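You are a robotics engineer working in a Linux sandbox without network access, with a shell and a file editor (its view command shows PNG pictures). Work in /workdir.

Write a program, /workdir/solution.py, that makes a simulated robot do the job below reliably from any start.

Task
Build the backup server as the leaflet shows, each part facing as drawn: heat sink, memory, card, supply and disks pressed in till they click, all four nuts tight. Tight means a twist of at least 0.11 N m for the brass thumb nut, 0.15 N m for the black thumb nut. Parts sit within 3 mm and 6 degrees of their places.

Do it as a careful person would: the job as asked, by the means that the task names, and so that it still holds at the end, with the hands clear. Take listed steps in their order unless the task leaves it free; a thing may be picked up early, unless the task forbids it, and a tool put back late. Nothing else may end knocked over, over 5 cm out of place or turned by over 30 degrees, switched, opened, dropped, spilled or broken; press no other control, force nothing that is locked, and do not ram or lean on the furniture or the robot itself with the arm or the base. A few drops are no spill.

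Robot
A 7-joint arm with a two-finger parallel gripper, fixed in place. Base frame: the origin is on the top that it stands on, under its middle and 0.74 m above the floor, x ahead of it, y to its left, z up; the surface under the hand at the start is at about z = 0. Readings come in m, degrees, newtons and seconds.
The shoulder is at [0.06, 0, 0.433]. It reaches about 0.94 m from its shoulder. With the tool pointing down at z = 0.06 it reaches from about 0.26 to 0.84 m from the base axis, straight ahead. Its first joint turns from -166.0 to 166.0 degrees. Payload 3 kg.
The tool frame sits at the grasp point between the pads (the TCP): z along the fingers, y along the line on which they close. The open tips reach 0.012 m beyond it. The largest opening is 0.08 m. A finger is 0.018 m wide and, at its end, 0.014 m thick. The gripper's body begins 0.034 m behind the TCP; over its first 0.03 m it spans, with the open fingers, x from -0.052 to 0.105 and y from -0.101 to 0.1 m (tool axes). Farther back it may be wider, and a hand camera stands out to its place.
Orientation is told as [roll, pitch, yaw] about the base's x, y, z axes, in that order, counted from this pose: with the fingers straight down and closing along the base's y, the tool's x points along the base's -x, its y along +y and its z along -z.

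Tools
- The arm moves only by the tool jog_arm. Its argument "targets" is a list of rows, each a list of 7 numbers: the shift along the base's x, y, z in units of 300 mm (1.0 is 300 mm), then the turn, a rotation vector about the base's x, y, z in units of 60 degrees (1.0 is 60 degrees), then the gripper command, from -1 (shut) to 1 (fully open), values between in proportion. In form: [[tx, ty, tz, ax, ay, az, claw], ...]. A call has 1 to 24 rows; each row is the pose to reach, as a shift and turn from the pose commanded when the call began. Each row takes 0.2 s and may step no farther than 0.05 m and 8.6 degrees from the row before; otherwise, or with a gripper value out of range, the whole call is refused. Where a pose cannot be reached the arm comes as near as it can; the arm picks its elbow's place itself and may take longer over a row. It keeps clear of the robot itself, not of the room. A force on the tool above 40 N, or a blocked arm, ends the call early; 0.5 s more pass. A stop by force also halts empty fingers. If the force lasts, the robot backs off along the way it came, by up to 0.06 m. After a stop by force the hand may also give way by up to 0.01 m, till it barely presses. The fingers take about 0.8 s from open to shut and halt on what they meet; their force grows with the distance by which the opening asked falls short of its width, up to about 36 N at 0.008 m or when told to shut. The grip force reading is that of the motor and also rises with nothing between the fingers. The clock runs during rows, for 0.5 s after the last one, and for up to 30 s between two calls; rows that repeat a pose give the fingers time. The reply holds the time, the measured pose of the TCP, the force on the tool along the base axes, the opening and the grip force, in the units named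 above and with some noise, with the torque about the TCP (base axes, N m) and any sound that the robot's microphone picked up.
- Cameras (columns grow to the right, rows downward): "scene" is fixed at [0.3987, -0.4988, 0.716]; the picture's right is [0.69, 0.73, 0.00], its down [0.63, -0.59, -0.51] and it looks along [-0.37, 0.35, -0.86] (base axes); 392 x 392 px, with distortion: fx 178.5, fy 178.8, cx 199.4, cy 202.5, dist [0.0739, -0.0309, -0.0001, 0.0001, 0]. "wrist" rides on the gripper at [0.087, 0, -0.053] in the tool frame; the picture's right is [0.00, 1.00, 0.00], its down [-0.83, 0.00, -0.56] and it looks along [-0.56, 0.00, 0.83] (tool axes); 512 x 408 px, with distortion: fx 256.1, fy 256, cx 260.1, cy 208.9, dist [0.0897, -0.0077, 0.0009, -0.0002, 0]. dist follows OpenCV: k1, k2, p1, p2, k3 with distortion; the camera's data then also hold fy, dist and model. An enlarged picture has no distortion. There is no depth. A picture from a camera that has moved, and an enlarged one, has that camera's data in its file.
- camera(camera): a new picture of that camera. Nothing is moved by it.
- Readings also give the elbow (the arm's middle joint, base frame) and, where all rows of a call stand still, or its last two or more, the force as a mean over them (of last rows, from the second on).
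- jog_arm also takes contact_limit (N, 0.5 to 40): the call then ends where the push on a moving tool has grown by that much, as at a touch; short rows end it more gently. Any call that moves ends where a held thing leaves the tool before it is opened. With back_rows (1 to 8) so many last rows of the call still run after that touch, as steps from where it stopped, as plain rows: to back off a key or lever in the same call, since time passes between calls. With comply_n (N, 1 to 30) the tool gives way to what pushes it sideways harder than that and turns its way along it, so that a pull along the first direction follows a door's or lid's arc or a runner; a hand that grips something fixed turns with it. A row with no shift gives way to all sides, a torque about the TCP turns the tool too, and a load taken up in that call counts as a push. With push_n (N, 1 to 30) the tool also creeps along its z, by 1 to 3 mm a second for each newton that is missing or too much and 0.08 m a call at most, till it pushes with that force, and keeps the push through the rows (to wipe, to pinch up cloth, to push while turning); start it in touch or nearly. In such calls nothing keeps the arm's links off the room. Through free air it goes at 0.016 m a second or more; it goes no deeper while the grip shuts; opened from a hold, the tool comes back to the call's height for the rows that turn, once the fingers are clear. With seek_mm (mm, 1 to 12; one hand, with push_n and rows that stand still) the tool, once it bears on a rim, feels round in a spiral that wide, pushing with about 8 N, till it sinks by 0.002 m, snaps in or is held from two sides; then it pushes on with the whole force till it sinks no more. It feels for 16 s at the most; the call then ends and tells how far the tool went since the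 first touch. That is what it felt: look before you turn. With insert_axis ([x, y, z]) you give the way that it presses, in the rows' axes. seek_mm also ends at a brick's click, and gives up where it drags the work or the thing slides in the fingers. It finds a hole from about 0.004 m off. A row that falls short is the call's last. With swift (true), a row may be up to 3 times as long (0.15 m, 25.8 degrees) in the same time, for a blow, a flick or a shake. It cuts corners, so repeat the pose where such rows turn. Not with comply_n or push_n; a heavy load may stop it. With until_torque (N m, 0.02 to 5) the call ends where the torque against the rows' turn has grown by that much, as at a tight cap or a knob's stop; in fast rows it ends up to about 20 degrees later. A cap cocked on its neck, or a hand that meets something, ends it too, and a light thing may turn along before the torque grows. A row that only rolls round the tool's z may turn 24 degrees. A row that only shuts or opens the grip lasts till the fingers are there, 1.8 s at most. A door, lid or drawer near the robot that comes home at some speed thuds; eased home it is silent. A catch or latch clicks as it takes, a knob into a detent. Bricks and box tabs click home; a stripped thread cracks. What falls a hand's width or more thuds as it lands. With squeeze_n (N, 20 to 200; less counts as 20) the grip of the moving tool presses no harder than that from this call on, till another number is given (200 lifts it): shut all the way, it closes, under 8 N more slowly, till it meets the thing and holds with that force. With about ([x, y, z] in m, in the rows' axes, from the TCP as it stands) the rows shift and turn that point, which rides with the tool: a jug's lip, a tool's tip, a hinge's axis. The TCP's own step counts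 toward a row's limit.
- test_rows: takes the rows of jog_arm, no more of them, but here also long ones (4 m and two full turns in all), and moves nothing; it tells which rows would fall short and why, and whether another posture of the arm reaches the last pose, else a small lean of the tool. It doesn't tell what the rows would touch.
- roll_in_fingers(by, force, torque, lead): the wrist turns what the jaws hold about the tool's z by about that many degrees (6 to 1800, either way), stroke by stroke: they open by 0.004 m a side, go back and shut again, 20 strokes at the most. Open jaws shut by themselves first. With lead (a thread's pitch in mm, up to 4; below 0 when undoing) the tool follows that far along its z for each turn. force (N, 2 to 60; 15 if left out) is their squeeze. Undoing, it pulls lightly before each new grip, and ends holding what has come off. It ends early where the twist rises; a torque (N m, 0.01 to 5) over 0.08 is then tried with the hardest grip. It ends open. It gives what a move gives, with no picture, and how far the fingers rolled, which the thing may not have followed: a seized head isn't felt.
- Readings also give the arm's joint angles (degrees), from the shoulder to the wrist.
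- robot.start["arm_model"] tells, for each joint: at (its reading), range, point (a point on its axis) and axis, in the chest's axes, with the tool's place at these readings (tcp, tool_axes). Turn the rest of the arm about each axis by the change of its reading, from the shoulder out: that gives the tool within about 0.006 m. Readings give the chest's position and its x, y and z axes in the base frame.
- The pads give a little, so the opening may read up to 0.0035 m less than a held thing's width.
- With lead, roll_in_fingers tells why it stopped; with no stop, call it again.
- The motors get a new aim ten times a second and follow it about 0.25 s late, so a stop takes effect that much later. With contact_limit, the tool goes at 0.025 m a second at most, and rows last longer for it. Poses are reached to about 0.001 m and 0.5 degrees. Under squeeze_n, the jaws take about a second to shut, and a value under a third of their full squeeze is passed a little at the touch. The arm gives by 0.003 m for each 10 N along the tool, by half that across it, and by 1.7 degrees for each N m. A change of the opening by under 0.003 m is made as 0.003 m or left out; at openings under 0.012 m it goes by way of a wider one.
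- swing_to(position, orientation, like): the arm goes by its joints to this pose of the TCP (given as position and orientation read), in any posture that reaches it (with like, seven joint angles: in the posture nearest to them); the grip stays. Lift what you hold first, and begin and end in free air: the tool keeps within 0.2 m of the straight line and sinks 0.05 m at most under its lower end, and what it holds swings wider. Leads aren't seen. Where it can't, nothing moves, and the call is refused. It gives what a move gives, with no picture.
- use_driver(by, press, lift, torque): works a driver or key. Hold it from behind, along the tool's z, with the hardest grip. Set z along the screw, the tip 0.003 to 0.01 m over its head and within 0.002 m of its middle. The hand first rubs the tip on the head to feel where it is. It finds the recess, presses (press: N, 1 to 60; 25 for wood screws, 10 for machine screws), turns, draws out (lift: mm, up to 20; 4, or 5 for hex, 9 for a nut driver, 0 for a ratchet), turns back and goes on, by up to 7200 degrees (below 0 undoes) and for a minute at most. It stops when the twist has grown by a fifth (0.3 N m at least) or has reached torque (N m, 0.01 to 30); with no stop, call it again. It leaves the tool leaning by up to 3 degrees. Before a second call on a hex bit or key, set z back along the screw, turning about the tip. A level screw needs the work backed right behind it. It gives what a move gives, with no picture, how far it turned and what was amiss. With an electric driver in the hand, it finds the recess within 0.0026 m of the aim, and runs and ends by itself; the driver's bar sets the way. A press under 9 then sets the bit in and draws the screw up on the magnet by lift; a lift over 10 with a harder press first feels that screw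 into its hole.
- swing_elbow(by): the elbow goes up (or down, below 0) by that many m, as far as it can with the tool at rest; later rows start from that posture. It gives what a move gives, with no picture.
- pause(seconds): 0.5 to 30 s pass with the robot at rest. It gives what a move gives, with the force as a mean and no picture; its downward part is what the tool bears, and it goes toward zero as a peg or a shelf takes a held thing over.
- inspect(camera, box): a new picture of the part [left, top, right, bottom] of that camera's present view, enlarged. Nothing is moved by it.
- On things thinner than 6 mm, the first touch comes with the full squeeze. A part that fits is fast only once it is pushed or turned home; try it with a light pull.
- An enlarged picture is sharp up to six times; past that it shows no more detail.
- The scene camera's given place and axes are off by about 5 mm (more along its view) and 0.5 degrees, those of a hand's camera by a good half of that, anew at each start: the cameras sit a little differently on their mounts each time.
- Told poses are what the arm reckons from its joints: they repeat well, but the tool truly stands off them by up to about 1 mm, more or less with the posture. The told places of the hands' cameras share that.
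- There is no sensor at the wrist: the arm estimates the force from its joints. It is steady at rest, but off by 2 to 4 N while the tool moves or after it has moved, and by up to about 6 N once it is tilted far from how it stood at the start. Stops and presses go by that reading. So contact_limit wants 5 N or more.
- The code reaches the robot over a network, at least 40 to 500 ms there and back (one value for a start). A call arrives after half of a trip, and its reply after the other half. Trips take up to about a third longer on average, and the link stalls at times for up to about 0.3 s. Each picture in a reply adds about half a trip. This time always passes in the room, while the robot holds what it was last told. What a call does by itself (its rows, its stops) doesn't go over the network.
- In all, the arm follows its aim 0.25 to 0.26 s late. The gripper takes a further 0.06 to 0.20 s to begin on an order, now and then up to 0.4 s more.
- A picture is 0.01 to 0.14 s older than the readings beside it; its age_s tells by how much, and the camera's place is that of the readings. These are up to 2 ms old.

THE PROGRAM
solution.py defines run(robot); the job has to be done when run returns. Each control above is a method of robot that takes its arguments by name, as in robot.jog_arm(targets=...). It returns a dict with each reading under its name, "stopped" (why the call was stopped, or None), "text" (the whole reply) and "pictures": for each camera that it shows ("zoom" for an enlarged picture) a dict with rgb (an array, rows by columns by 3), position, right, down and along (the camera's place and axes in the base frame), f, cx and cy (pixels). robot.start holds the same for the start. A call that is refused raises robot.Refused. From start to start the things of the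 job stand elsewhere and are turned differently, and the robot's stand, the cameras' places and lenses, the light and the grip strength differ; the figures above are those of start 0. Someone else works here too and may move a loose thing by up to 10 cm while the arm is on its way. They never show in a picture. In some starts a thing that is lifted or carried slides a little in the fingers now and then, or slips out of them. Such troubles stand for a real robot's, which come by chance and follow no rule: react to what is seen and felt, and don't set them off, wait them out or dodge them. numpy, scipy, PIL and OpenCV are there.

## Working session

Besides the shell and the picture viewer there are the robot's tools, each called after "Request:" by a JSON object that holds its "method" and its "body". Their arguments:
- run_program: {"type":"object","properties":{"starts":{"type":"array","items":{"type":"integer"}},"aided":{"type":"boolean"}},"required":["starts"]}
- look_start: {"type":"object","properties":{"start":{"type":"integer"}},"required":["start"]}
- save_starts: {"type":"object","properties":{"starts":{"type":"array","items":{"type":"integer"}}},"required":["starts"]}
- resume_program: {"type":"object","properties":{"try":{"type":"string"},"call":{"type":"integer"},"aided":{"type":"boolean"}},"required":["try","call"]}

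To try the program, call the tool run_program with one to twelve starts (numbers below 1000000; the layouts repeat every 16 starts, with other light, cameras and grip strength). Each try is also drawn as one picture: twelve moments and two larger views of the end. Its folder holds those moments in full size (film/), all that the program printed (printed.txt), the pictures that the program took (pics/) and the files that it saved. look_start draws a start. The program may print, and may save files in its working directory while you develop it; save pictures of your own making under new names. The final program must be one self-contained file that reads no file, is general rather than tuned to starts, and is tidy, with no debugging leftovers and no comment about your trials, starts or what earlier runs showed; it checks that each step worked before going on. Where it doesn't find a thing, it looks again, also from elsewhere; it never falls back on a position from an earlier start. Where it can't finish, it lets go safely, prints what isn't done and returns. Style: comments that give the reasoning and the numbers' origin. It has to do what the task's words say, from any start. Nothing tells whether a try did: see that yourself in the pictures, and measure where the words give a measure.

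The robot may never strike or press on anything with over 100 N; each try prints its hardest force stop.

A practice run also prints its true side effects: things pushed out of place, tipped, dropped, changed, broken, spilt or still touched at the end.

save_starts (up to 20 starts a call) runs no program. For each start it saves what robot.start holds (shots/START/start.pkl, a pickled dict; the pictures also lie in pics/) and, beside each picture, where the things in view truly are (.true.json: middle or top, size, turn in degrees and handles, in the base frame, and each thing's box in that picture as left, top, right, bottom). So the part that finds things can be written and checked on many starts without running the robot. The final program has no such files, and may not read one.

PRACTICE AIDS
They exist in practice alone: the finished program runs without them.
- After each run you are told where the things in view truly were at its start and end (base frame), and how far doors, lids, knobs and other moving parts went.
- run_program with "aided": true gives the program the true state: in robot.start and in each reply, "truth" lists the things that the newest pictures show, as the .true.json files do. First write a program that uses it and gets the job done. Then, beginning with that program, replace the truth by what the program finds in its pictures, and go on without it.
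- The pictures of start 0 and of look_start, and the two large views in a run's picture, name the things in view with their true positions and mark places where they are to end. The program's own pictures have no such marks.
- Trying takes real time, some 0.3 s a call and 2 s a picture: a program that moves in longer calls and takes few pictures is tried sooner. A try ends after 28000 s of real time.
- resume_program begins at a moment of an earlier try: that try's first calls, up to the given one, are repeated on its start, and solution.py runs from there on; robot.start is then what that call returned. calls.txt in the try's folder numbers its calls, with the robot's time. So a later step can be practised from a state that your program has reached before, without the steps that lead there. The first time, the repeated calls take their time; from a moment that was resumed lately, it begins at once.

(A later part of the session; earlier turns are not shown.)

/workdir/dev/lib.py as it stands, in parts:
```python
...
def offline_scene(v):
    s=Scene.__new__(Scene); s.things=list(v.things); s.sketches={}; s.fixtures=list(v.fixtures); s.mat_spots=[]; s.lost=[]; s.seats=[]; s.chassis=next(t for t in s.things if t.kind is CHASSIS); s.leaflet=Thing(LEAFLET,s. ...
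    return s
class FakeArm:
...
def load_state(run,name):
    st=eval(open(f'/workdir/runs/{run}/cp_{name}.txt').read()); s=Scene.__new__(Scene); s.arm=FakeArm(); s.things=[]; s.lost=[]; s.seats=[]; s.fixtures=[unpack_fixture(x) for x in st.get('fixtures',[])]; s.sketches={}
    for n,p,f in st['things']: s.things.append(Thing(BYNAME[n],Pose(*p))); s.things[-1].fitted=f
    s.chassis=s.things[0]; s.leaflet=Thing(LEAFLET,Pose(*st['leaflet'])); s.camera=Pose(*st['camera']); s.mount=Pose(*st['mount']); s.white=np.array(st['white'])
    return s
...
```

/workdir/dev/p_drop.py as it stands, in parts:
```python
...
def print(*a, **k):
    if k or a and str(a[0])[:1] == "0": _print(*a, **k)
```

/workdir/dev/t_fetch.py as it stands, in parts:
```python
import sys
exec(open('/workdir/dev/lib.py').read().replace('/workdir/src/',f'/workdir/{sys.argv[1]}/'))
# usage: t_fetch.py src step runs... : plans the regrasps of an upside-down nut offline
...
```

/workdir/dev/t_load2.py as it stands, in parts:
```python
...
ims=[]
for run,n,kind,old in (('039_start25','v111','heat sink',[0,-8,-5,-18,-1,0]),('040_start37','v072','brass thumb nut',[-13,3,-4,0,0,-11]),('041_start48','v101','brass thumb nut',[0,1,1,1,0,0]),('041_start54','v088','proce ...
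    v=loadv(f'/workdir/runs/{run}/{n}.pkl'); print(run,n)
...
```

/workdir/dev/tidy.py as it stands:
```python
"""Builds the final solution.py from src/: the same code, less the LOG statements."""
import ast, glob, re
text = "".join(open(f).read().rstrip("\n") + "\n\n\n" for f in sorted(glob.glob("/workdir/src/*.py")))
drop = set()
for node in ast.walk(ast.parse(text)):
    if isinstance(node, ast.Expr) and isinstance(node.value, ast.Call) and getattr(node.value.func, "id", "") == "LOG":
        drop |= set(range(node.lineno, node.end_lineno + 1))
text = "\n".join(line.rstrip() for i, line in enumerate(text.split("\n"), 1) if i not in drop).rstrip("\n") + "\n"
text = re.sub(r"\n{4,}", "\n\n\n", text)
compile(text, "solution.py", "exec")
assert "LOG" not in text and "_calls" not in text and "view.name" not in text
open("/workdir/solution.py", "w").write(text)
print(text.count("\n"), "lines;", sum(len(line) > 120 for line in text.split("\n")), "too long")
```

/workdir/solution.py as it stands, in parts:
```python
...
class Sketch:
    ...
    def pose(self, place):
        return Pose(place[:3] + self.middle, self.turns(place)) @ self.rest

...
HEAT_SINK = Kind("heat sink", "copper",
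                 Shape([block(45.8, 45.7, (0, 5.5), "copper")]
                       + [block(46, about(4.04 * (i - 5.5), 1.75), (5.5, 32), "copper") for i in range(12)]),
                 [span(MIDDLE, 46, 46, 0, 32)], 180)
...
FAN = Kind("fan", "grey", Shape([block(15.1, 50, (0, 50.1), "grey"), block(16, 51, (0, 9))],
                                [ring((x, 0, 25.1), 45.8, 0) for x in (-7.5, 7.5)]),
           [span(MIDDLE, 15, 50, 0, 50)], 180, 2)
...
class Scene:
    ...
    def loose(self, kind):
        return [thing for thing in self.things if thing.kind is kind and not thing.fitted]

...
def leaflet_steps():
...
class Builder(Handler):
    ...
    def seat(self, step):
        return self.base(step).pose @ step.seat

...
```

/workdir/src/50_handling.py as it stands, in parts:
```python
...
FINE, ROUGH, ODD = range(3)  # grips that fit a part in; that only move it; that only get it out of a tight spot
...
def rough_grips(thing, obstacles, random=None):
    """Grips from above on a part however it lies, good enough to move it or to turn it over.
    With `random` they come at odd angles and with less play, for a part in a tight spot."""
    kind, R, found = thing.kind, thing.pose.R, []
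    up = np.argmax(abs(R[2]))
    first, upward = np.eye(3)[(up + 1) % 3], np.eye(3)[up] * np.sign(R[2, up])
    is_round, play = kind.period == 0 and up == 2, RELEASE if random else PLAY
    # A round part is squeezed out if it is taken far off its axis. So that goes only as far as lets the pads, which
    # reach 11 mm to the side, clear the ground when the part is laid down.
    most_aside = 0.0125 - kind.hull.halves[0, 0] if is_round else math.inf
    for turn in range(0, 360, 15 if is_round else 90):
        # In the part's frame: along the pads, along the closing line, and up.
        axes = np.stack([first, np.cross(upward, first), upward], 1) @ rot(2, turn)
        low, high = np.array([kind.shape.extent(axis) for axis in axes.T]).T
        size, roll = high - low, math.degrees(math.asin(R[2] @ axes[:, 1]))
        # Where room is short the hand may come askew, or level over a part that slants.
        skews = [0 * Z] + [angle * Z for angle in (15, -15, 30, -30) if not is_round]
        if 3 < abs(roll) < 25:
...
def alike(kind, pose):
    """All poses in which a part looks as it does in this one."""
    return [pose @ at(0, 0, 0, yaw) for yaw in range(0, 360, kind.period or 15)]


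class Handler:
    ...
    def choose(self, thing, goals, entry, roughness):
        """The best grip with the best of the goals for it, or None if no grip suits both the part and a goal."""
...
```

```bash
cd /workdir && export OPENBLAS_NUM_THREADS=1 && sed -i 's/most_aside = 0.0125/most_aside = 0.0127/' src/50_handling.py && cat > /tmp/g.py <<'EOF'
exec(open('/workdir/dev/lib.py').read().replace('/workdir/src/','/workdir/src_044/'))
FakeArm.can_reach=lambda *a:True
def LOG(*a): pass
for run,kind in (('040_start41',FAN),('040_start45',FAN),('042_start68',HEAT_SINK),('042_start71',FAN)):
    s=load_state(run,'s'); b=Builder(s)
    for step in leaflet_steps():
        t=min(s.loose(step.kind),key=lambda t:t.pose.tilt)
        if step.kind is kind: print(run,kind.name,bool(b.choose(t,alike(kind,b.seat(step)),step.entry,FINE)))
        t.pose=b.seat(step); t.fitted=True
EOF
(timeout 500 python3 /tmp/g.py > /tmp/o.txt 2>&1; timeout 200 python3 dev/t_smoke.py 2>&1 | tail -2 >> /tmp/o.txt) & timeout 540 python3 dev/t_fetch.py src 19 042_start77 042_start75 > /tmp/n.txt 2>&1; wait; cat /tmp/o.txt /tmp/n.txt; python3 dev/tidy.py && python3 dev/lint.py solution.py | grep -v ^unused; grep -n base_is_lost solution.py; diff solution_044.txt solution.py | grep '^>'
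```

```text
040_start41 fan False
040_start41 fan True
040_start45 fan False
040_start45 fan True
042_start68 heat sink False
Traceback (most recent call last):
  File "/tmp/g.py", line 7, in <module>
    t=min(s.loose(step.kind),key=lambda t:t.pose.tilt)
ValueError: min() iterable argument is empty
                                                                                   ^^^^^^^^^^^^
AttributeError: 'Scene' object has no attribute 'camera'
== 042_start77 tilt 180 [  45. -353.    9.] chassis [270.   2.  -0.]
   rough cost 1.80 lean 0 -> 0 head covered 8.0 to [314. 392.  27.] tilt 180 cpu 73
   rough cost 2.91 lean 42 -> -48 head covered 5.5 to [333.  99.  59.] tilt 90 cpu 120
   fine cost 2.25 lean -30 -> 60 head covered 8.0 to [364. -68. 119.] tilt 0 cpu 123
== 042_start75 tilt 180 [  86. -391.    9.] chassis [335. -54.   0.]
   rough cost 1.80 lean 0 -> 0 head covered 8.0 to [362. 345.  26.] tilt 180 cpu 67
   rough cost 2.91 lean 42 -> -48 head covered 5.5 to [406.  36.  60.] tilt 90 cpu 109
   rough cost 1.80 lean 0 -> 0 head covered 10.0 to [358. 353.  19.] tilt 90 cpu 143
   rough cost 1.76 lean 46 -> -44 head covered 8.3 to [411.  28.  49.] tilt 0 cpu 156
   fine cost 0.00 lean 0 -> 0 head covered 8.0 to [ 423. -133.  119.] tilt 0 cpu 157
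2750 lines; 0 too long
>     def fit_chassis(self, guess, view):
>         """The chassis' pose near a guess, and the share of its edges that show where no fitted part hides them."""
>         view.screens[2:] = [(thing.kind.shape, guess @ self.chassis.pose.inv @ thing.pose)
>                             for thing in self.things if thing.fitted and thing is not self.chassis]
>         return fit(CHASSIS.shape, guess, [view], (4, 4, 3, 0.4, 0.4, 1))
> 
>                 # Once parts are in it, the colours no longer tell its two ends apart; its edges do.
>                 found = [self.fit_chassis(sketch.pose(place) @ at(0, 0, 0, turn), views[-1])
>                          for place in sketch.refine(views, *seeds, 360, 3) for turn in (0, 180)]
>                 if share > SEEN:
>         if kind.period == 0:  # a round part's spin is free: on its side it is taken to rest on +x, else it is kept
>             pose = pose @ at(0, 0, 0, math.degrees(math.atan2(-pose.R[2, 1], -pose.R[2, 0])) if on_side
> ROUGH_DEPTHS = np.array([17, 16, 14, 12, 10, 8.5, 7, 6, 5, 4, 3, 2]) * MM  # below the part's top, best first
>     # A round part is squeezed out if it is taken far off its axis. So that goes only as far as lets the pads, which
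>     # reach 11 mm to the side, clear the ground when the part is laid down.
>     most_aside = 0.0127 - kind.hull.halves[0, 0] if is_round else math.inf
>             if is_round and upward[2] < 0:  # a nut that is upside down is taken by its head
>                 depths += size[2] - 0.0011 - depths[0]
>             spot = (low + high) / 2 + np.clip(aside * size[0], -most_aside, most_aside) * X
>         # At a seat the camera has to see what is round it, so it must look down by some 20 degrees at least.
>         self.fitting_grips = {kind: [grip for grip in self.grips[kind] if (grip.tool @ scene.camera).R[2, 2] < -0.3]
>                               for kind in KINDS}
>         options = self.fitting_grips[thing.kind]
>         if roughness != FINE:
>             options = sorted(self.grips[thing.kind] + self.rough_grips(thing, roughness), key=lambda grip: grip.cost)
>         for _ in range(7):  # a nut that is upside down may have to be set down four times
>         self.steps = leaflet_steps()
>         self.unseen = None  # the step whose base was not seen where it should be
>     def measure_base(self, step, least=0.33):
>         if sureness > least:
>         return sureness > least
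> 
>     def look_down_on_base(self, step):
>         """Goes to measure the base from above, where the hand hides nothing; returns whether it could."""
>         return self.scene.go_look(self.seat(step).t, 0.27, (5, 15)) and self.measure_base(step, SEEN)
>             self.unseen = step
>         self.look_down_on_base(step)  # a part that slips on its way in may have dragged the chassis along
>         for grip in self.fitting_grips[nut.kind]:
>         if self.unseen:
>             if not self.look_down_on_base(self.unseen):
>                 self.scene.move_build(self.scene.find_chassis()[0] @ self.scene.chassis.pose.inv)
>             self.unseen = None
```

```bash
cd /workdir && export OPENBLAS_NUM_THREADS=1 && sed -i 's/s.leaflet=Thing(LEAFLET,s.chassis.pose@at(0,140,0)); s.white=v.white/&; s.camera=v.tool.inv@v.told/' dev/lib.py && timeout 300 python3 dev/t_smoke.py 2>&1 | tail -3; rm -rf src_045; cp -r src src_045; cp solution.py solution_045.txt
```

```text
  load v125 0.63 [-0.145 -0.245 -0.219] [0.125 0.081 0.142]
  depth -0.26 0.85
=> [-0.143 -0.037 -0.371]
```

Request:
{"method": "run_program", "body": {"starts": [96,97,98,99,109,110,116,119,121,123,125,139]}}

```text
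start 96: the program ran to its end; ended at 2240 s after 1255 calls; force stops 1, the hardest at 40 N; side effects: none; picture: runs/045_start96/film.png
truly, at the start (base frame, m): server chassis middle [0.313, -0.047, 0.065], turned -90.0 degrees; mainboard middle [0.366, 0.332, 0.02], turned -91.0 degrees; cooling fan middle [0.275, -0.255, 0.033], turned -90.0 degrees; cooling fan middle [0.275, -0.31, 0.033], turned -90.0 degrees; clamp bar middle [0.325, -0.468, 0.013], turned -90.0 degrees; memory module middle [0.409, 0.191, 0.023], turned -91.0 degrees; memory module middle [0.359, 0.192, 0.023], turned -91.0 degrees; network card middle [0.294, 0.194, 0.031], turned -91.0 degrees; power supply middle [0.187, -0.298, 0.028], turned -90.0 degrees; hard disk middle [0.391, -0.275, 0.068], turned -90.0 degrees; hard disk middle [0.345, -0.275, 0.068], turned -90.0 degrees; hard disk middle [0.437, -0.275, 0.068], turned -90.0 degrees; hard disk middle [0.437, -0.38, 0.068], turned -90.0 degrees; hard disk middle [0.391, -0.38, 0.068], turned -90.0 degrees; hard disk middle [0.345, -0.38, 0.068], turned -90.0 degrees; black thumb nut middle [0.243, -0.359, 0.017], turned -136.0 degrees
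truly, at the end (base frame, m): server chassis middle [0.313, -0.049, 0.065], turned -90.0 degrees; mainboard middle [0.281, 0.032, 0.027], turned -90.0 degrees; cooling fan middle [0.364, -0.061, 0.033], turned -91.0 degrees; cooling fan middle [0.264, -0.061, 0.033], turned -90.0 degrees; clamp bar middle [0.314, -0.125, 0.114], turned -90.0 degrees; brass thumb nut middle [0.23, 0.087, 0.029], turned -170.0 degrees; brass thumb nut middle [0.323, -0.02, 0.029], turned -161.0 degrees; heat sink middle [0.251, 0.001, 0.04], turned -91.0 degrees; memory module middle [0.309, 0.048, 0.033], turned -90.0 degrees; memory module middle [0.332, 0.048, 0.033], turned -90.0 degrees; network card middle [0.277, 0.084, 0.041], turned -90.0 degrees; power supply middle [0.388, 0.035, 0.028], turned -90.0 degrees; hard disk middle [0.3, -0.149, 0.068], turned -91.0 degrees; hard disk middle [0.274, -0.149, 0.068], turned -90.0 degrees; hard disk middle [0.378, -0.15, 0.068], turned -91.0 degrees; hard disk middle [0.326, -0.149, 0.068], turned -90.0 degrees
The server is built.

start 97: the program ran to its end; ended at 2965 s after 1386 calls; force stops 0; side effects: none; picture: runs/045_start97/film.png
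truly, at the start (base frame, m): server chassis middle [0.32, -0.035, 0.065], turned -87.0 degrees; mainboard middle [0.365, 0.335, 0.02], turned -90.0 degrees; processor middle [0.21, 0.365, 0.019], turned -90.0 degrees; cooling fan middle [0.275, -0.255, 0.033], turned -90.0 degrees; cooling fan middle [0.275, -0.31, 0.033], turned -90.0 degrees; clamp bar middle [0.325, -0.468, 0.013], turned -90.0 degrees; brass thumb nut middle [0.205, 0.23, 0.019], turned -90.0 degrees; brass thumb nut middle [0.111, 0.333, 0.009], turned -69.0 degrees; heat sink middle [0.21, 0.295, 0.024], turned -90.0 degrees; memory module middle [0.41, 0.195, 0.023], turned -90.0 degrees; memory module middle [0.36, 0.195, 0.023], turned -90.0 degrees; network card middle [0.295, 0.195, 0.031], turned -90.0 degrees; power supply middle [0.187, -0.298, 0.028], turned -90.0 degrees; hard disk middle [0.391, -0.275, 0.068], turned -90.0 degrees; hard disk middle [0.345, -0.275, 0.068], turned -90.0 degrees; hard disk middle [0.437, -0.275, 0.068], turned -90.0 degrees
truly, at the end (base frame, m): server chassis middle [0.319, -0.034, 0.065], turned -88.0 degrees; mainboard middle [0.282, 0.047, 0.027], turned -88.0 degrees; cooling fan middle [0.371, -0.044, 0.033], turned -88.0 degrees; cooling fan middle [0.271, -0.048, 0.033], turned -88.0 degrees; clamp bar middle [0.324, -0.111, 0.114], turned -87.0 degrees; brass thumb nut middle [0.23, 0.097, 0.029], turned -149.0 degrees; brass thumb nut middle [0.328, -0.005, 0.029], turned 8.0 degrees; heat sink middle [0.253, 0.013, 0.04], turned -87.0 degrees; memory module middle [0.332, 0.065, 0.033], turned -88.0 degrees; memory module middle [0.309, 0.064, 0.033], turned -88.0 degrees; network card middle [0.276, 0.098, 0.041], turned -88.0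 degrees; power supply middle [0.39, 0.054, 0.028], turned -88.0 degrees; hard disk middle [0.39, -0.131, 0.068], turned -88.0 degrees; hard disk middle [0.286, -0.136, 0.068], turned -87.0 degrees; hard disk middle [0.26, -0.137, 0.068], turned -87.0 degrees; hard disk middle [0.312, -0.135, 0.068], turned -87.0 degrees
processor: the processor is not seen in the fingers
processor: the processor is not seen in the fingers
The server is built.

start 98: the program ran to its end; ended at 3230 s after 1574 calls; force stops 0; side effects: none; picture: runs/045_start98/film.png
truly, at the start (base frame, m): server chassis middle [0.319, 0.002, 0.065], turned -93.0 degrees; mainboard middle [0.365, 0.385, 0.02], turned -90.0 degrees; processor middle [0.21, 0.415, 0.019], turned -90.0 degrees; cooling fan middle [0.275, -0.205, 0.033], turned -90.0 degrees; cooling fan middle [0.275, -0.26, 0.033], turned -90.0 degrees; clamp bar middle [0.396, -0.408, 0.013], turned -101.0 degrees; brass thumb nut middle [0.104, 0.244, 0.009], turned -39.0 degrees; brass thumb nut middle [0.205, 0.23, 0.019], turned -90.0 degrees; heat sink middle [0.21, 0.345, 0.024], turned -90.0 degrees; memory module middle [0.41, 0.245, 0.023], turned -90.0 degrees; memory module middle [0.36, 0.245, 0.023], turned -90.0 degrees; network card middle [0.295, 0.245, 0.031], turned -90.0 degrees; power supply middle [0.187, -0.248, 0.028], turned -90.0 degrees; hard disk middle [0.391, -0.225, 0.068], turned -90.0 degrees; hard disk middle [0.345, -0.225, 0.068], turned -90.0 degrees; hard disk middle [0.437, -0.225, 0.068], turned -90.0 degrees
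truly, at the end (base frame, m): server chassis middle [0.322, -0.001, 0.065], turned -93.0 degrees; mainboard middle [0.293, 0.083, 0.027], turned -93.0 degrees; cooling fan middle [0.373, -0.016, 0.033], turned -93.0 degrees; cooling fan middle [0.273, -0.01, 0.033], turned -93.0 degrees; clamp bar middle [0.318, -0.077, 0.114], turned -94.0 degrees; brass thumb nut middle [0.334, 0.027, 0.029], turned 16.0 degrees; brass thumb nut middle [0.246, 0.139, 0.029], turned 25.0 degrees; heat sink middle [0.262, 0.052, 0.04], turned -93.0 degrees; memory module middle [0.345, 0.096, 0.033], turned -93.0 degrees; memory module middle [0.322, 0.097, 0.033], turned -93.0 degrees; network card middle [0.292, 0.135, 0.041], turned -93.0 degrees; power supply middle [0.401, 0.08, 0.028], turned -93.0 degrees; hard disk middle [0.33, -0.102, 0.068], turned -93.0 degrees; hard disk middle [0.279, -0.099, 0.068], turned -93.0 degrees; hard disk middle [0.382, -0.105, 0.068], turned -93.0 degrees; hard disk middle [0.253, -0.097, 0.068], turned -93.0 degrees
brass thumb nut: the part slipped out of the fingers
blue disk: the part slipped out of the fingers
The server is built.

start 99: the program ran to its end; ended at 2354 s after 1281 calls; force stops 1, the hardest at 40 N; side effects: none; picture: runs/045_start99/film.png
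truly, at the start (base frame, m): server chassis middle [0.298, -0.046, 0.065], turned -90.0 degrees; mainboard middle [0.353, 0.343, 0.02], turned -89.0 degrees; processor middle [0.197, 0.369, 0.019], turned -89.0 degrees; cooling fan middle [0.275, -0.255, 0.033], turned -90.0 degrees; cooling fan middle [0.275, -0.31, 0.033], turned -90.0 degrees; clamp bar middle [0.325, -0.468, 0.013], turned -90.0 degrees; brass thumb nut middle [0.195, 0.234, 0.019], turned -89.0 degrees; brass thumb nut middle [0.197, 0.184, 0.019], turned -89.0 degrees; heat sink middle [0.199, 0.299, 0.024], turned -89.0 degrees; memory module middle [0.401, 0.204, 0.023], turned -89.0 degrees; memory module middle [0.351, 0.203, 0.023], turned -89.0 degrees; network card middle [0.286, 0.201, 0.031], turned -89.0 degrees; power supply middle [0.187, -0.298, 0.028], turned -90.0 degrees; hard disk middle [0.391, -0.275, 0.068], turned -90.0 degrees; hard disk middle [0.345, -0.275, 0.068], turned -90.0 degrees; hard disk middle [0.437, -0.275, 0.068], turned -90.0 degrees
truly, at the end (base frame, m): server chassis middle [0.301, -0.048, 0.065], turned -91.0 degrees; mainboard middle [0.268, 0.033, 0.026], turned -91.0 degrees; cooling fan middle [0.352, -0.061, 0.033], turned -91.0 degrees; cooling fan middle [0.252, -0.059, 0.033], turned -91.0 degrees; clamp bar middle [0.301, -0.124, 0.114], turned -91.0 degrees; brass thumb nut middle [0.219, 0.088, 0.029], turned -172.0 degrees; brass thumb nut middle [0.311, -0.02, 0.029], turned -69.0 degrees; heat sink middle [0.238, 0.002, 0.04], turned -91.0 degrees; memory module middle [0.297, 0.049, 0.033], turned -91.0 degrees; memory module middle [0.32, 0.049, 0.033], turned -91.0 degrees; network card middle [0.265, 0.085, 0.041], turned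 -91.0 degrees; power supply middle [0.376, 0.036, 0.028], turned -91.0 degrees; hard disk middle [0.314, -0.149, 0.068], turned -91.0 degrees; hard disk middle [0.262, -0.148, 0.068], turned -90.0 degrees; hard disk middle [0.366, -0.149, 0.068], turned -91.0 degrees; hard disk middle [0.236, -0.148, 0.068], turned -91.0 degrees
power supply: the part slipped out of the fingers
The server is built.

start 109: the program ran to its end; ended at 3485 s after 1798 calls; force stops 1, the hardest at 91 N; side effects: none; picture: runs/045_start109/film.png
truly, at the start (base frame, m): server chassis middle [0.271, -0.001, 0.065], turned -87.0 degrees; mainboard middle [0.315, 0.391, 0.02], turned -91.0 degrees; processor middle [0.16, 0.425, 0.019], turned -91.0 degrees; cooling fan middle [0.225, -0.205, 0.033], turned -90.0 degrees; cooling fan middle [0.263, -0.312, 0.033], turned 177.0 degrees; clamp bar middle [0.275, -0.418, 0.013], turned -90.0 degrees; brass thumb nut middle [0.04, 0.312, 0.009], turned -70.0 degrees; brass thumb nut middle [0.151, 0.241, 0.019], turned -91.0 degrees; heat sink middle [0.159, 0.355, 0.024], turned -91.0 degrees; memory module middle [0.356, 0.25, 0.023], turned -91.0 degrees; memory module middle [0.306, 0.252, 0.023], turned -91.0 degrees; network card middle [0.241, 0.253, 0.031], turned -91.0 degrees; hard disk middle [0.341, -0.225, 0.068], turned -90.0 degrees; hard disk middle [0.295, -0.225, 0.068], turned -90.0 degrees; hard disk middle [0.387, -0.225, 0.068], turned -90.0 degrees; hard disk middle [0.387, -0.33, 0.068], turned -90.0 degrees
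truly, at the end (base frame, m): server chassis middle [0.272, 0.002, 0.065], turned -87.0 degrees; mainboard middle [0.235, 0.082, 0.027], turned -88.0 degrees; cooling fan middle [0.324, -0.007, 0.033], turned -87.0 degrees; cooling fan middle [0.224, -0.012, 0.033], turned 93.0 degrees; clamp bar middle [0.276, -0.075, 0.114], turned -87.0 degrees; brass thumb nut middle [0.281, 0.031, 0.029], turned 23.0 degrees; brass thumb nut middle [0.182, 0.133, 0.029], turned -152.0 degrees; heat sink middle [0.206, 0.049, 0.04], turned -87.0 degrees; memory module middle [0.262, 0.099, 0.033], turned -87.0 degrees; memory module middle [0.285, 0.1, 0.033], turned -88.0 degrees; network card middle [0.228, 0.134, 0.041], turned -88.0 degrees; power supply middle [0.342, 0.09, 0.028], turned -87.0 degrees; hard disk middle [0.343, -0.095, 0.068], turned -87.0 degrees; hard disk middle [0.239, -0.1, 0.068], turned -87.0 degrees; hard disk middle [0.265, -0.099, 0.068], turned -87.0 degrees; hard disk middle [0.291, -0.097, 0.068], turned -88.0 degrees
power supply: the part slipped out of the fingers
power supply: the part slipped out of the fingers
black thumb nut: the arm stopped in a stroke: stopped in row 3: the force on the tool passed its limit at 91 N (the readings are from after the stop); the commanded pose is now the measured one
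The server is built.

start 110: the program ran to its end; ended at 3711 s after 1656 calls; force stops 0; side effects: none; picture: runs/045_start110/film.png
truly, at the start (base frame, m): server chassis middle [0.273, 0.022, 0.065], turned -89.0 degrees; mainboard middle [0.315, 0.385, 0.02], turned -90.0 degrees; processor middle [0.16, 0.415, 0.019], turned -90.0 degrees; cooling fan middle [0.225, -0.205, 0.033], turned -90.0 degrees; cooling fan middle [0.246, -0.295, 0.033], turned 127.0 degrees; clamp bar middle [0.262, -0.427, 0.013], turned -103.0 degrees; brass thumb nut middle [0.052, 0.276, 0.009], turned 104.0 degrees; brass thumb nut middle [0.155, 0.23, 0.019], turned -90.0 degrees; heat sink middle [0.018, 0.345, 0.016], turned 143.0 degrees; memory module middle [0.36, 0.245, 0.023], turned -90.0 degrees; memory module middle [0.31, 0.245, 0.023], turned -90.0 degrees; network card middle [0.245, 0.245, 0.031], turned -90.0 degrees; power supply middle [0.137, -0.248, 0.028], turned -90.0 degrees; hard disk middle [0.341, -0.225, 0.068], turned -90.0 degrees; hard disk middle [0.295, -0.225, 0.068], turned -90.0 degrees; hard disk middle [0.387, -0.225, 0.068], turned -90.0 degrees
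truly, at the end (base frame, m): server chassis middle [0.271, 0.023, 0.065], turned -90.0 degrees; mainboard middle [0.237, 0.105, 0.027], turned -90.0 degrees; cooling fan middle [0.322, 0.011, 0.033], turned -90.0 degrees; cooling fan middle [0.222, 0.011, 0.033], turned -90.0 degrees; clamp bar middle [0.273, -0.053, 0.114], turned -90.0 degrees; brass thumb nut middle [0.281, 0.052, 0.029], turned 53.0 degrees; brass thumb nut middle [0.187, 0.158, 0.029], turned -132.0 degrees; heat sink middle [0.207, 0.073, 0.04], turned 90.0 degrees; memory module middle [0.288, 0.121, 0.033], turned -90.0 degrees; memory module middle [0.265, 0.121, 0.033], turned -90.0 degrees; network card middle [0.233, 0.157, 0.041], turned -90.0 degrees; power supply middle [0.345, 0.108, 0.028], turned -90.0 degrees; hard disk middle [0.337, -0.077, 0.068], turned -90.0 degrees; hard disk middle [0.233, -0.077, 0.068], turned -90.0 degrees; hard disk middle [0.207, -0.077, 0.068], turned -91.0 degrees; hard disk middle [0.285, -0.077, 0.068], turned -90.0 degrees
mainboard: the mainboard is no longer where it was
black thumb nut: the black thumb nut is no longer where it was
The server is built.

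start 116: the program ran to its end; ended at 3064 s after 1439 calls; force stops 0; side effects: none; picture: runs/045_start116/film.png
truly, at the start (base frame, m): server chassis middle [0.276, 0.01, 0.065], turned -90.0 degrees; mainboard middle [0.315, 0.385, 0.02], turned -90.0 degrees; processor middle [0.16, 0.415, 0.019], turned -90.0 degrees; cooling fan middle [0.225, -0.205, 0.033], turned -90.0 degrees; cooling fan middle [0.245, -0.345, 0.033], turned -64.0 degrees; clamp bar middle [0.275, -0.418, 0.013], turned -90.0 degrees; brass thumb nut middle [0.155, 0.28, 0.019], turned -90.0 degrees; brass thumb nut middle [0.155, 0.23, 0.019], turned -90.0 degrees; heat sink middle [0.052, 0.283, 0.016], turned 89.0 degrees; memory module middle [0.36, 0.245, 0.023], turned -90.0 degrees; memory module middle [0.31, 0.245, 0.023], turned -90.0 degrees; network card middle [0.245, 0.245, 0.031], turned -90.0 degrees; power supply middle [0.137, -0.248, 0.028], turned -90.0 degrees; hard disk middle [0.341, -0.225, 0.068], turned -90.0 degrees; hard disk middle [0.295, -0.225, 0.068], turned -90.0 degrees; hard disk middle [0.387, -0.225, 0.068], turned -90.0 degrees
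truly, at the end (base frame, m): server chassis middle [0.276, 0.012, 0.065], turned -90.0 degrees; mainboard middle [0.243, 0.094, 0.026], turned -90.0 degrees; cooling fan middle [0.328, 0.0, 0.033], turned -91.0 degrees; cooling fan middle [0.228, 0.001, 0.033], turned 90.0 degrees; clamp bar middle [0.277, -0.064, 0.114], turned -91.0 degrees; brass thumb nut middle [0.287, 0.041, 0.029], turned -133.0 degrees; brass thumb nut middle [0.193, 0.148, 0.029], turned -132.0 degrees; heat sink middle [0.213, 0.063, 0.04], turned 90.0 degrees; memory module middle [0.294, 0.11, 0.033], turned -90.0 degrees; memory module middle [0.271, 0.11, 0.033], turned -90.0 degrees; network card middle [0.239, 0.146, 0.041], turned -90.0 degrees; power supply middle [0.351, 0.097, 0.028], turned -90.0 degrees; hard disk middle [0.342, -0.088, 0.068], turned -91.0 degrees; hard disk middle [0.238, -0.088, 0.068], turned -91.0 degrees; hard disk middle [0.29, -0.088, 0.068], turned -91.0 degrees; hard disk middle [0.212, -0.087, 0.068], turned -91.0 degrees
mainboard: the part slipped out of the fingers
The server is built.

start 119: the program ran to its end; ended at 2894 s after 1468 calls; force stops 0; side effects: none; picture: runs/045_start119/film.png
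truly, at the start (base frame, m): server chassis middle [0.276, 0.013, 0.065], turned -91.0 degrees; mainboard middle [0.315, 0.385, 0.02], turned -90.0 degrees; cooling fan middle [0.225, -0.205, 0.033], turned -90.0 degrees; cooling fan middle [0.263, -0.351, 0.033], turned 13.0 degrees; clamp bar middle [0.275, -0.418, 0.013], turned -90.0 degrees; memory module middle [0.36, 0.245, 0.023], turned -90.0 degrees; memory module middle [0.31, 0.245, 0.023], turned -90.0 degrees; network card middle [0.245, 0.245, 0.031], turned -90.0 degrees; power supply middle [0.06, -0.343, 0.026], turned -12.0 degrees; hard disk middle [0.341, -0.225, 0.068], turned -90.0 degrees; hard disk middle [0.295, -0.225, 0.068], turned -90.0 degrees; hard disk middle [0.387, -0.225, 0.068], turned -90.0 degrees; hard disk middle [0.387, -0.33, 0.068], turned -90.0 degrees; hard disk middle [0.341, -0.33, 0.068], turned -90.0 degrees; hard disk middle [0.295, -0.33, 0.068], turned -90.0 degrees; black thumb nut middle [0.215, -0.355, 0.017], turned -90.0 degrees
truly, at the end (base frame, m): server chassis middle [0.277, 0.014, 0.065], turned -91.0 degrees; mainboard middle [0.246, 0.097, 0.027], turned -91.0 degrees; cooling fan middle [0.329, 0.001, 0.033], turned -91.0 degrees; cooling fan middle [0.228, 0.002, 0.033], turned 89.0 degrees; clamp bar middle [0.277, -0.062, 0.114], turned -91.0 degrees; brass thumb nut middle [0.288, 0.043, 0.029], turned 0.0 degrees; brass thumb nut middle [0.196, 0.15, 0.029], turned -138.0 degrees; heat sink middle [0.215, 0.065, 0.04], turned -90.0 degrees; memory module middle [0.297, 0.112, 0.033], turned -91.0 degrees; memory module middle [0.274, 0.113, 0.033], turned -91.0 degrees; network card middle [0.242, 0.149, 0.041], turned -91.0 degrees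; power supply middle [0.353, 0.098, 0.028], turned -91.0 degrees; hard disk middle [0.29, -0.086, 0.068], turned -91.0 degrees; hard disk middle [0.238, -0.085, 0.068], turned -92.0 degrees; hard disk middle [0.212, -0.085, 0.068], turned -91.0 degrees; hard disk middle [0.264, -0.085, 0.068], turned -91.0 degrees
processor: the processor has slid in the fingers
blue disk: the fingers met something beside the blue disk
The server is built.

start 121: the program ran to its end; ended at 3183 s after 1687 calls; force stops 2, the hardest at 80 N; side effects: none; picture: runs/045_start121/film.png
truly, at the start (base frame, m): server chassis middle [0.263, -0.053, 0.065], turned -89.0 degrees; mainboard middle [0.315, 0.335, 0.02], turned -90.0 degrees; processor middle [0.16, 0.365, 0.019], turned -90.0 degrees; cooling fan middle [0.236, -0.391, 0.033], turned -137.0 degrees; cooling fan middle [0.225, -0.31, 0.033], turned -90.0 degrees; clamp bar middle [0.275, -0.468, 0.013], turned -90.0 degrees; brass thumb nut middle [0.155, 0.23, 0.019], turned -90.0 degrees; brass thumb nut middle [0.052, 0.321, 0.009], turned -16.0 degrees; heat sink middle [0.16, 0.295, 0.024], turned -90.0 degrees; memory module middle [0.36, 0.195, 0.023], turned -90.0 degrees; memory module middle [0.31, 0.195, 0.023], turned -90.0 degrees; network card middle [0.245, 0.195, 0.031], turned -90.0 degrees; hard disk middle [0.341, -0.275, 0.068], turned -90.0 degrees; hard disk middle [0.295, -0.275, 0.068], turned -90.0 degrees; hard disk middle [0.387, -0.275, 0.068], turned -90.0 degrees; hard disk middle [0.387, -0.38, 0.068], turned -90.0 degrees
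truly, at the end (base frame, m): server chassis middle [0.261, -0.05, 0.065], turned -90.0 degrees; mainboard middle [0.227, 0.032, 0.026], turned -90.0 degrees; cooling fan middle [0.213, -0.062, 0.033], turned -90.0 degrees; cooling fan middle [0.313, -0.061, 0.033], turned -90.0 degrees; clamp bar middle [0.263, -0.126, 0.114], turned -90.0 degrees; brass thumb nut middle [0.177, 0.085, 0.029], turned -131.0 degrees; brass thumb nut middle [0.272, -0.021, 0.029], turned 16.0 degrees; heat sink middle [0.198, 0.0, 0.04], turned -90.0 degrees; memory module middle [0.255, 0.049, 0.033], turned -89.0 degrees; memory module middle [0.278, 0.049, 0.033], turned -90.0 degrees; network card middle [0.223, 0.084, 0.041], turned -90.0 degrees; power supply middle [0.335, 0.035, 0.028], turned -90.0 degrees; hard disk middle [0.276, -0.15, 0.068], turned -90.0 degrees; hard disk middle [0.224, -0.15, 0.068], turned -90.0 degrees; hard disk middle [0.328, -0.15, 0.068], turned -90.0 degrees; hard disk middle [0.25, -0.15, 0.068], turned -90.0 degrees
The server is built.

start 123: the program ran to its end; ended at 2497 s after 1332 calls; force stops 0; side effects: none; picture: runs/045_start123/film.png
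truly, at the start (base frame, m): server chassis middle [0.337, -0.055, 0.065], turned -91.0 degrees; mainboard middle [0.363, 0.345, 0.02], turned -89.0 degrees; processor middle [0.208, 0.374, 0.019], turned -89.0 degrees; cooling fan middle [0.302, -0.287, 0.033], turned 60.0 degrees; cooling fan middle [0.286, -0.384, 0.033], turned -108.0 degrees; clamp bar middle [0.355, -0.471, 0.013], turned -96.0 degrees; brass thumb nut middle [0.204, 0.239, 0.019], turned -89.0 degrees; brass thumb nut middle [0.205, 0.189, 0.019], turned -89.0 degrees; heat sink middle [0.209, 0.304, 0.024], turned -89.0 degrees; memory module middle [0.41, 0.206, 0.023], turned -89.0 degrees; memory module middle [0.36, 0.205, 0.023], turned -89.0 degrees; network card middle [0.295, 0.205, 0.031], turned -89.0 degrees; power supply middle [0.187, -0.298, 0.028], turned -90.0 degrees; hard disk middle [0.391, -0.275, 0.068], turned -90.0 degrees; hard disk middle [0.345, -0.275, 0.068], turned -90.0 degrees; hard disk middle [0.437, -0.275, 0.068], turned -90.0 degrees
truly, at the end (base frame, m): server chassis middle [0.338, -0.056, 0.065], turned -92.0 degrees; mainboard middle [0.307, 0.027, 0.026], turned -92.0 degrees; cooling fan middle [0.389, -0.069, 0.033], turned 88.0 degrees; cooling fan middle [0.289, -0.066, 0.033], turned 88.0 degrees; clamp bar middle [0.338, -0.133, 0.114], turned -92.0 degrees; brass thumb nut middle [0.349, -0.027, 0.029], turned -124.0 degrees; brass thumb nut middle [0.259, 0.082, 0.029], turned -123.0 degrees; heat sink middle [0.276, -0.004, 0.04], turned -92.0 degrees; memory module middle [0.336, 0.042, 0.033], turned -92.0 degrees; memory module middle [0.359, 0.041, 0.033], turned -92.0 degrees; network card middle [0.305, 0.079, 0.041], turned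 -93.0 degrees; power supply middle [0.415, 0.026, 0.028], turned -92.0 degrees; hard disk middle [0.401, -0.158, 0.068], turned -91.0 degrees; hard disk middle [0.297, -0.155, 0.068], turned -92.0 degrees; hard disk middle [0.323, -0.155, 0.068], turned -92.0 degrees; hard disk middle [0.349, -0.156, 0.068], turned -92.0 degrees
The server is built.

start 125: the program ran to its end; ended at 3306 s after 1620 calls; force stops 0; side effects: none; picture: runs/045_start125/film.png
truly, at the start (base frame, m): server chassis middle [0.271, -0.001, 0.065], turned -87.0 degrees; mainboard middle [0.315, 0.391, 0.02], turned -91.0 degrees; processor middle [0.16, 0.425, 0.019], turned -91.0 degrees; cooling fan middle [0.225, -0.205, 0.033], turned -90.0 degrees; cooling fan middle [0.263, -0.312, 0.033], turned 177.0 degrees; clamp bar middle [0.275, -0.418, 0.013], turned -90.0 degrees; brass thumb nut middle [0.04, 0.312, 0.009], turned -70.0 degrees; brass thumb nut middle [0.151, 0.241, 0.019], turned -91.0 degrees; heat sink middle [0.159, 0.355, 0.024], turned -91.0 degrees; memory module middle [0.356, 0.25, 0.023], turned -91.0 degrees; memory module middle [0.306, 0.252, 0.023], turned -91.0 degrees; network card middle [0.241, 0.253, 0.031], turned -91.0 degrees; hard disk middle [0.341, -0.225, 0.068], turned -90.0 degrees; hard disk middle [0.295, -0.225, 0.068], turned -90.0 degrees; hard disk middle [0.387, -0.225, 0.068], turned -90.0 degrees; hard disk middle [0.387, -0.33, 0.068], turned -90.0 degrees
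truly, at the end (base frame, m): server chassis middle [0.27, 0.003, 0.065], turned -87.0 degrees; mainboard middle [0.233, 0.083, 0.027], turned -87.0 degrees; cooling fan middle [0.322, -0.007, 0.033], turned -87.0 degrees; cooling fan middle [0.221, -0.011, 0.033], turned 93.0 degrees; clamp bar middle [0.274, -0.073, 0.114], turned -87.0 degrees; brass thumb nut middle [0.279, 0.032, 0.029], turned 26.0 degrees; brass thumb nut middle [0.18, 0.134, 0.029], turned -154.0 degrees; heat sink middle [0.204, 0.05, 0.04], turned -88.0 degrees; memory module middle [0.26, 0.1, 0.033], turned -87.0 degrees; memory module middle [0.283, 0.101, 0.033], turned -87.0 degrees; network card middle [0.227, 0.135, 0.041], turned -88.0 degrees; power supply middle [0.34, 0.091, 0.028], turned -87.0 degrees; hard disk middle [0.34, -0.094, 0.068], turned -88.0 degrees; hard disk middle [0.237, -0.099, 0.068], turned -87.0 degrees; hard disk middle [0.263, -0.098, 0.068], turned -87.0 degrees; hard disk middle [0.289, -0.096, 0.068], turned -88.0 degrees
The server is built.

start 139: the program ran to its end; ended at 2465 s after 1298 calls; force stops 0; side effects: none; picture: runs/045_start139/film.png
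truly, at the start (base frame, m): server chassis middle [0.337, -0.055, 0.065], turned -91.0 degrees; mainboard middle [0.363, 0.345, 0.02], turned -89.0 degrees; cooling fan middle [0.302, -0.287, 0.033], turned 60.0 degrees; cooling fan middle [0.286, -0.384, 0.033], turned -108.0 degrees; clamp bar middle [0.355, -0.471, 0.013], turned -96.0 degrees; heat sink middle [0.209, 0.304, 0.024], turned -89.0 degrees; memory module middle [0.41, 0.206, 0.023], turned -89.0 degrees; memory module middle [0.36, 0.205, 0.023], turned -89.0 degrees; network card middle [0.295, 0.205, 0.031], turned -89.0 degrees; power supply middle [0.187, -0.298, 0.028], turned -90.0 degrees; hard disk middle [0.391, -0.275, 0.068], turned -90.0 degrees; hard disk middle [0.345, -0.275, 0.068], turned -90.0 degrees; hard disk middle [0.437, -0.275, 0.068], turned -90.0 degrees; hard disk middle [0.437, -0.38, 0.068], turned -90.0 degrees; hard disk middle [0.391, -0.38, 0.068], turned -90.0 degrees; hard disk middle [0.345, -0.38, 0.068], turned -90.0 degrees
truly, at the end (base frame, m): server chassis middle [0.337, -0.055, 0.065], turned -92.0 degrees; mainboard middle [0.307, 0.028, 0.027], turned -92.0 degrees; cooling fan middle [0.388, -0.069, 0.033], turned 88.0 degrees; cooling fan middle [0.287, -0.066, 0.033], turned 88.0 degrees; clamp bar middle [0.336, -0.132, 0.114], turned -92.0 degrees; brass thumb nut middle [0.348, -0.027, 0.029], turned -113.0 degrees; brass thumb nut middle [0.258, 0.082, 0.029], turned -140.0 degrees; heat sink middle [0.276, -0.003, 0.04], turned -92.0 degrees; memory module middle [0.335, 0.043, 0.033], turned -92.0 degrees; memory module middle [0.358, 0.043, 0.033], turned -92.0 degrees; network card middle [0.305, 0.08, 0.041], turned -92.0 degrees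; power supply middle [0.414, 0.027, 0.028], turned -92.0 degrees; hard disk middle [0.4, -0.157, 0.068], turned -92.0 degrees; hard disk middle [0.296, -0.154, 0.068], turned -92.0 degrees; hard disk middle [0.322, -0.155, 0.068], turned -92.0 degrees; hard disk middle [0.348, -0.156, 0.068], turned -91.0 degrees
mainboard: the part slipped out of the fingers
The server is built.
```

```bash
cd /workdir && export OPENBLAS_NUM_THREADS=1 && cmp solution.py solution_045.txt && python3 dev/ends.py 045 && ls runs | tail -15 && cat dev/ends.py && cat dev/t_end.py
```

```text
044_start93
044_start94
044_start95
045_start109
045_start110
045_start116
045_start119
045_start121
045_start123
045_start125
045_start139
045_start96
045_start97
045_start98
045_start99
# the review's widest pictures of each run of a batch
import sys,glob,json,cv2,numpy as np
ims=[]
for run in sorted(glob.glob(f'/workdir/runs/{sys.argv[1]}_*'),key=lambda r:int(r.split('start')[-1])):
    if 'is built' not in open(run+'/printed.txt').read(): continue
    ns=sorted(int(f.split('/')[-1].split('_')[0]) for f in glob.glob(run+'/pics/*_zoom.png')); groups=[]
    for n in ns[-24:]:
        j=json.load(open(f'{run}/pics/{n:03d}_zoom.json')); p=np.array(j['position'])
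        if not groups or np.linalg.norm(p-groups[-1][0])>0.002: groups.append((p,[]))
        groups[-1][1].append((j['f'],n))
    for p,g in groups[-2:]:
        n=min(g)[1]; im=cv2.imread(f'{run}/pics/{n:03d}_zoom.png'); im=cv2.resize((255*(im/255.)**0.75).astype(np.uint8),(384,306),interpolation=cv2.INTER_AREA)
        cv2.putText(im,run.split('start')[-1],(2,16),0,0.6,(0,255,255),2); ims.append(im)
cols=4; W=np.zeros((-(-len(ims)//cols)*306,cols*384,3),np.uint8)
for k,i in enumerate(ims): W[k//cols*306:k//cols*306+306,k%cols*384:k%cols*384+384]=i
cv2.imwrite('/tmp/m.png',W)
exec(open('/workdir/dev/lib.py').read())
K=dict(B=BOARD,F=FAN,R=BAR,N=BRASS_NUT,H=HEAT_SINK,M=MEMORY,C=CARD,S=SUPPLY,D=None,K=BLACK_NUT,P=PROCESSOR)
for l in sys.stdin:
    name,*items=[x.split() for x in l.split(';')]; P=[(i[0],at(*map(float,i[1:]))) for i in items]; ch,bd=P[0][1],P[1][1]
    ch=Pose(ch.t*[1,1,0],ch.R)@Pose(-CHASSIS.shape.middle*[1,1,0]); bd=Pose([*bd.t[:2],0.015],bd.R); out=[]
    for k,p in P[1:]:
        c=[(norm((b:=(ch if s.base is CHASSIS else bd))@s.seat@(s.kind.shape.middle*Z)-p.t)/MM,abs(wrap(p.yaw-b.yaw,s.kind.period or 1e-6))) for s in leaflet_steps() if s.kind is K[k] or k=='D' and s.kind in DISKS.values()]
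        out.append((*min(c),k))
    print(name[0],'worst %.1f mm (%s)'%max(out)[::2],'worst %.0f deg'%max(o[1] for o in out))
```

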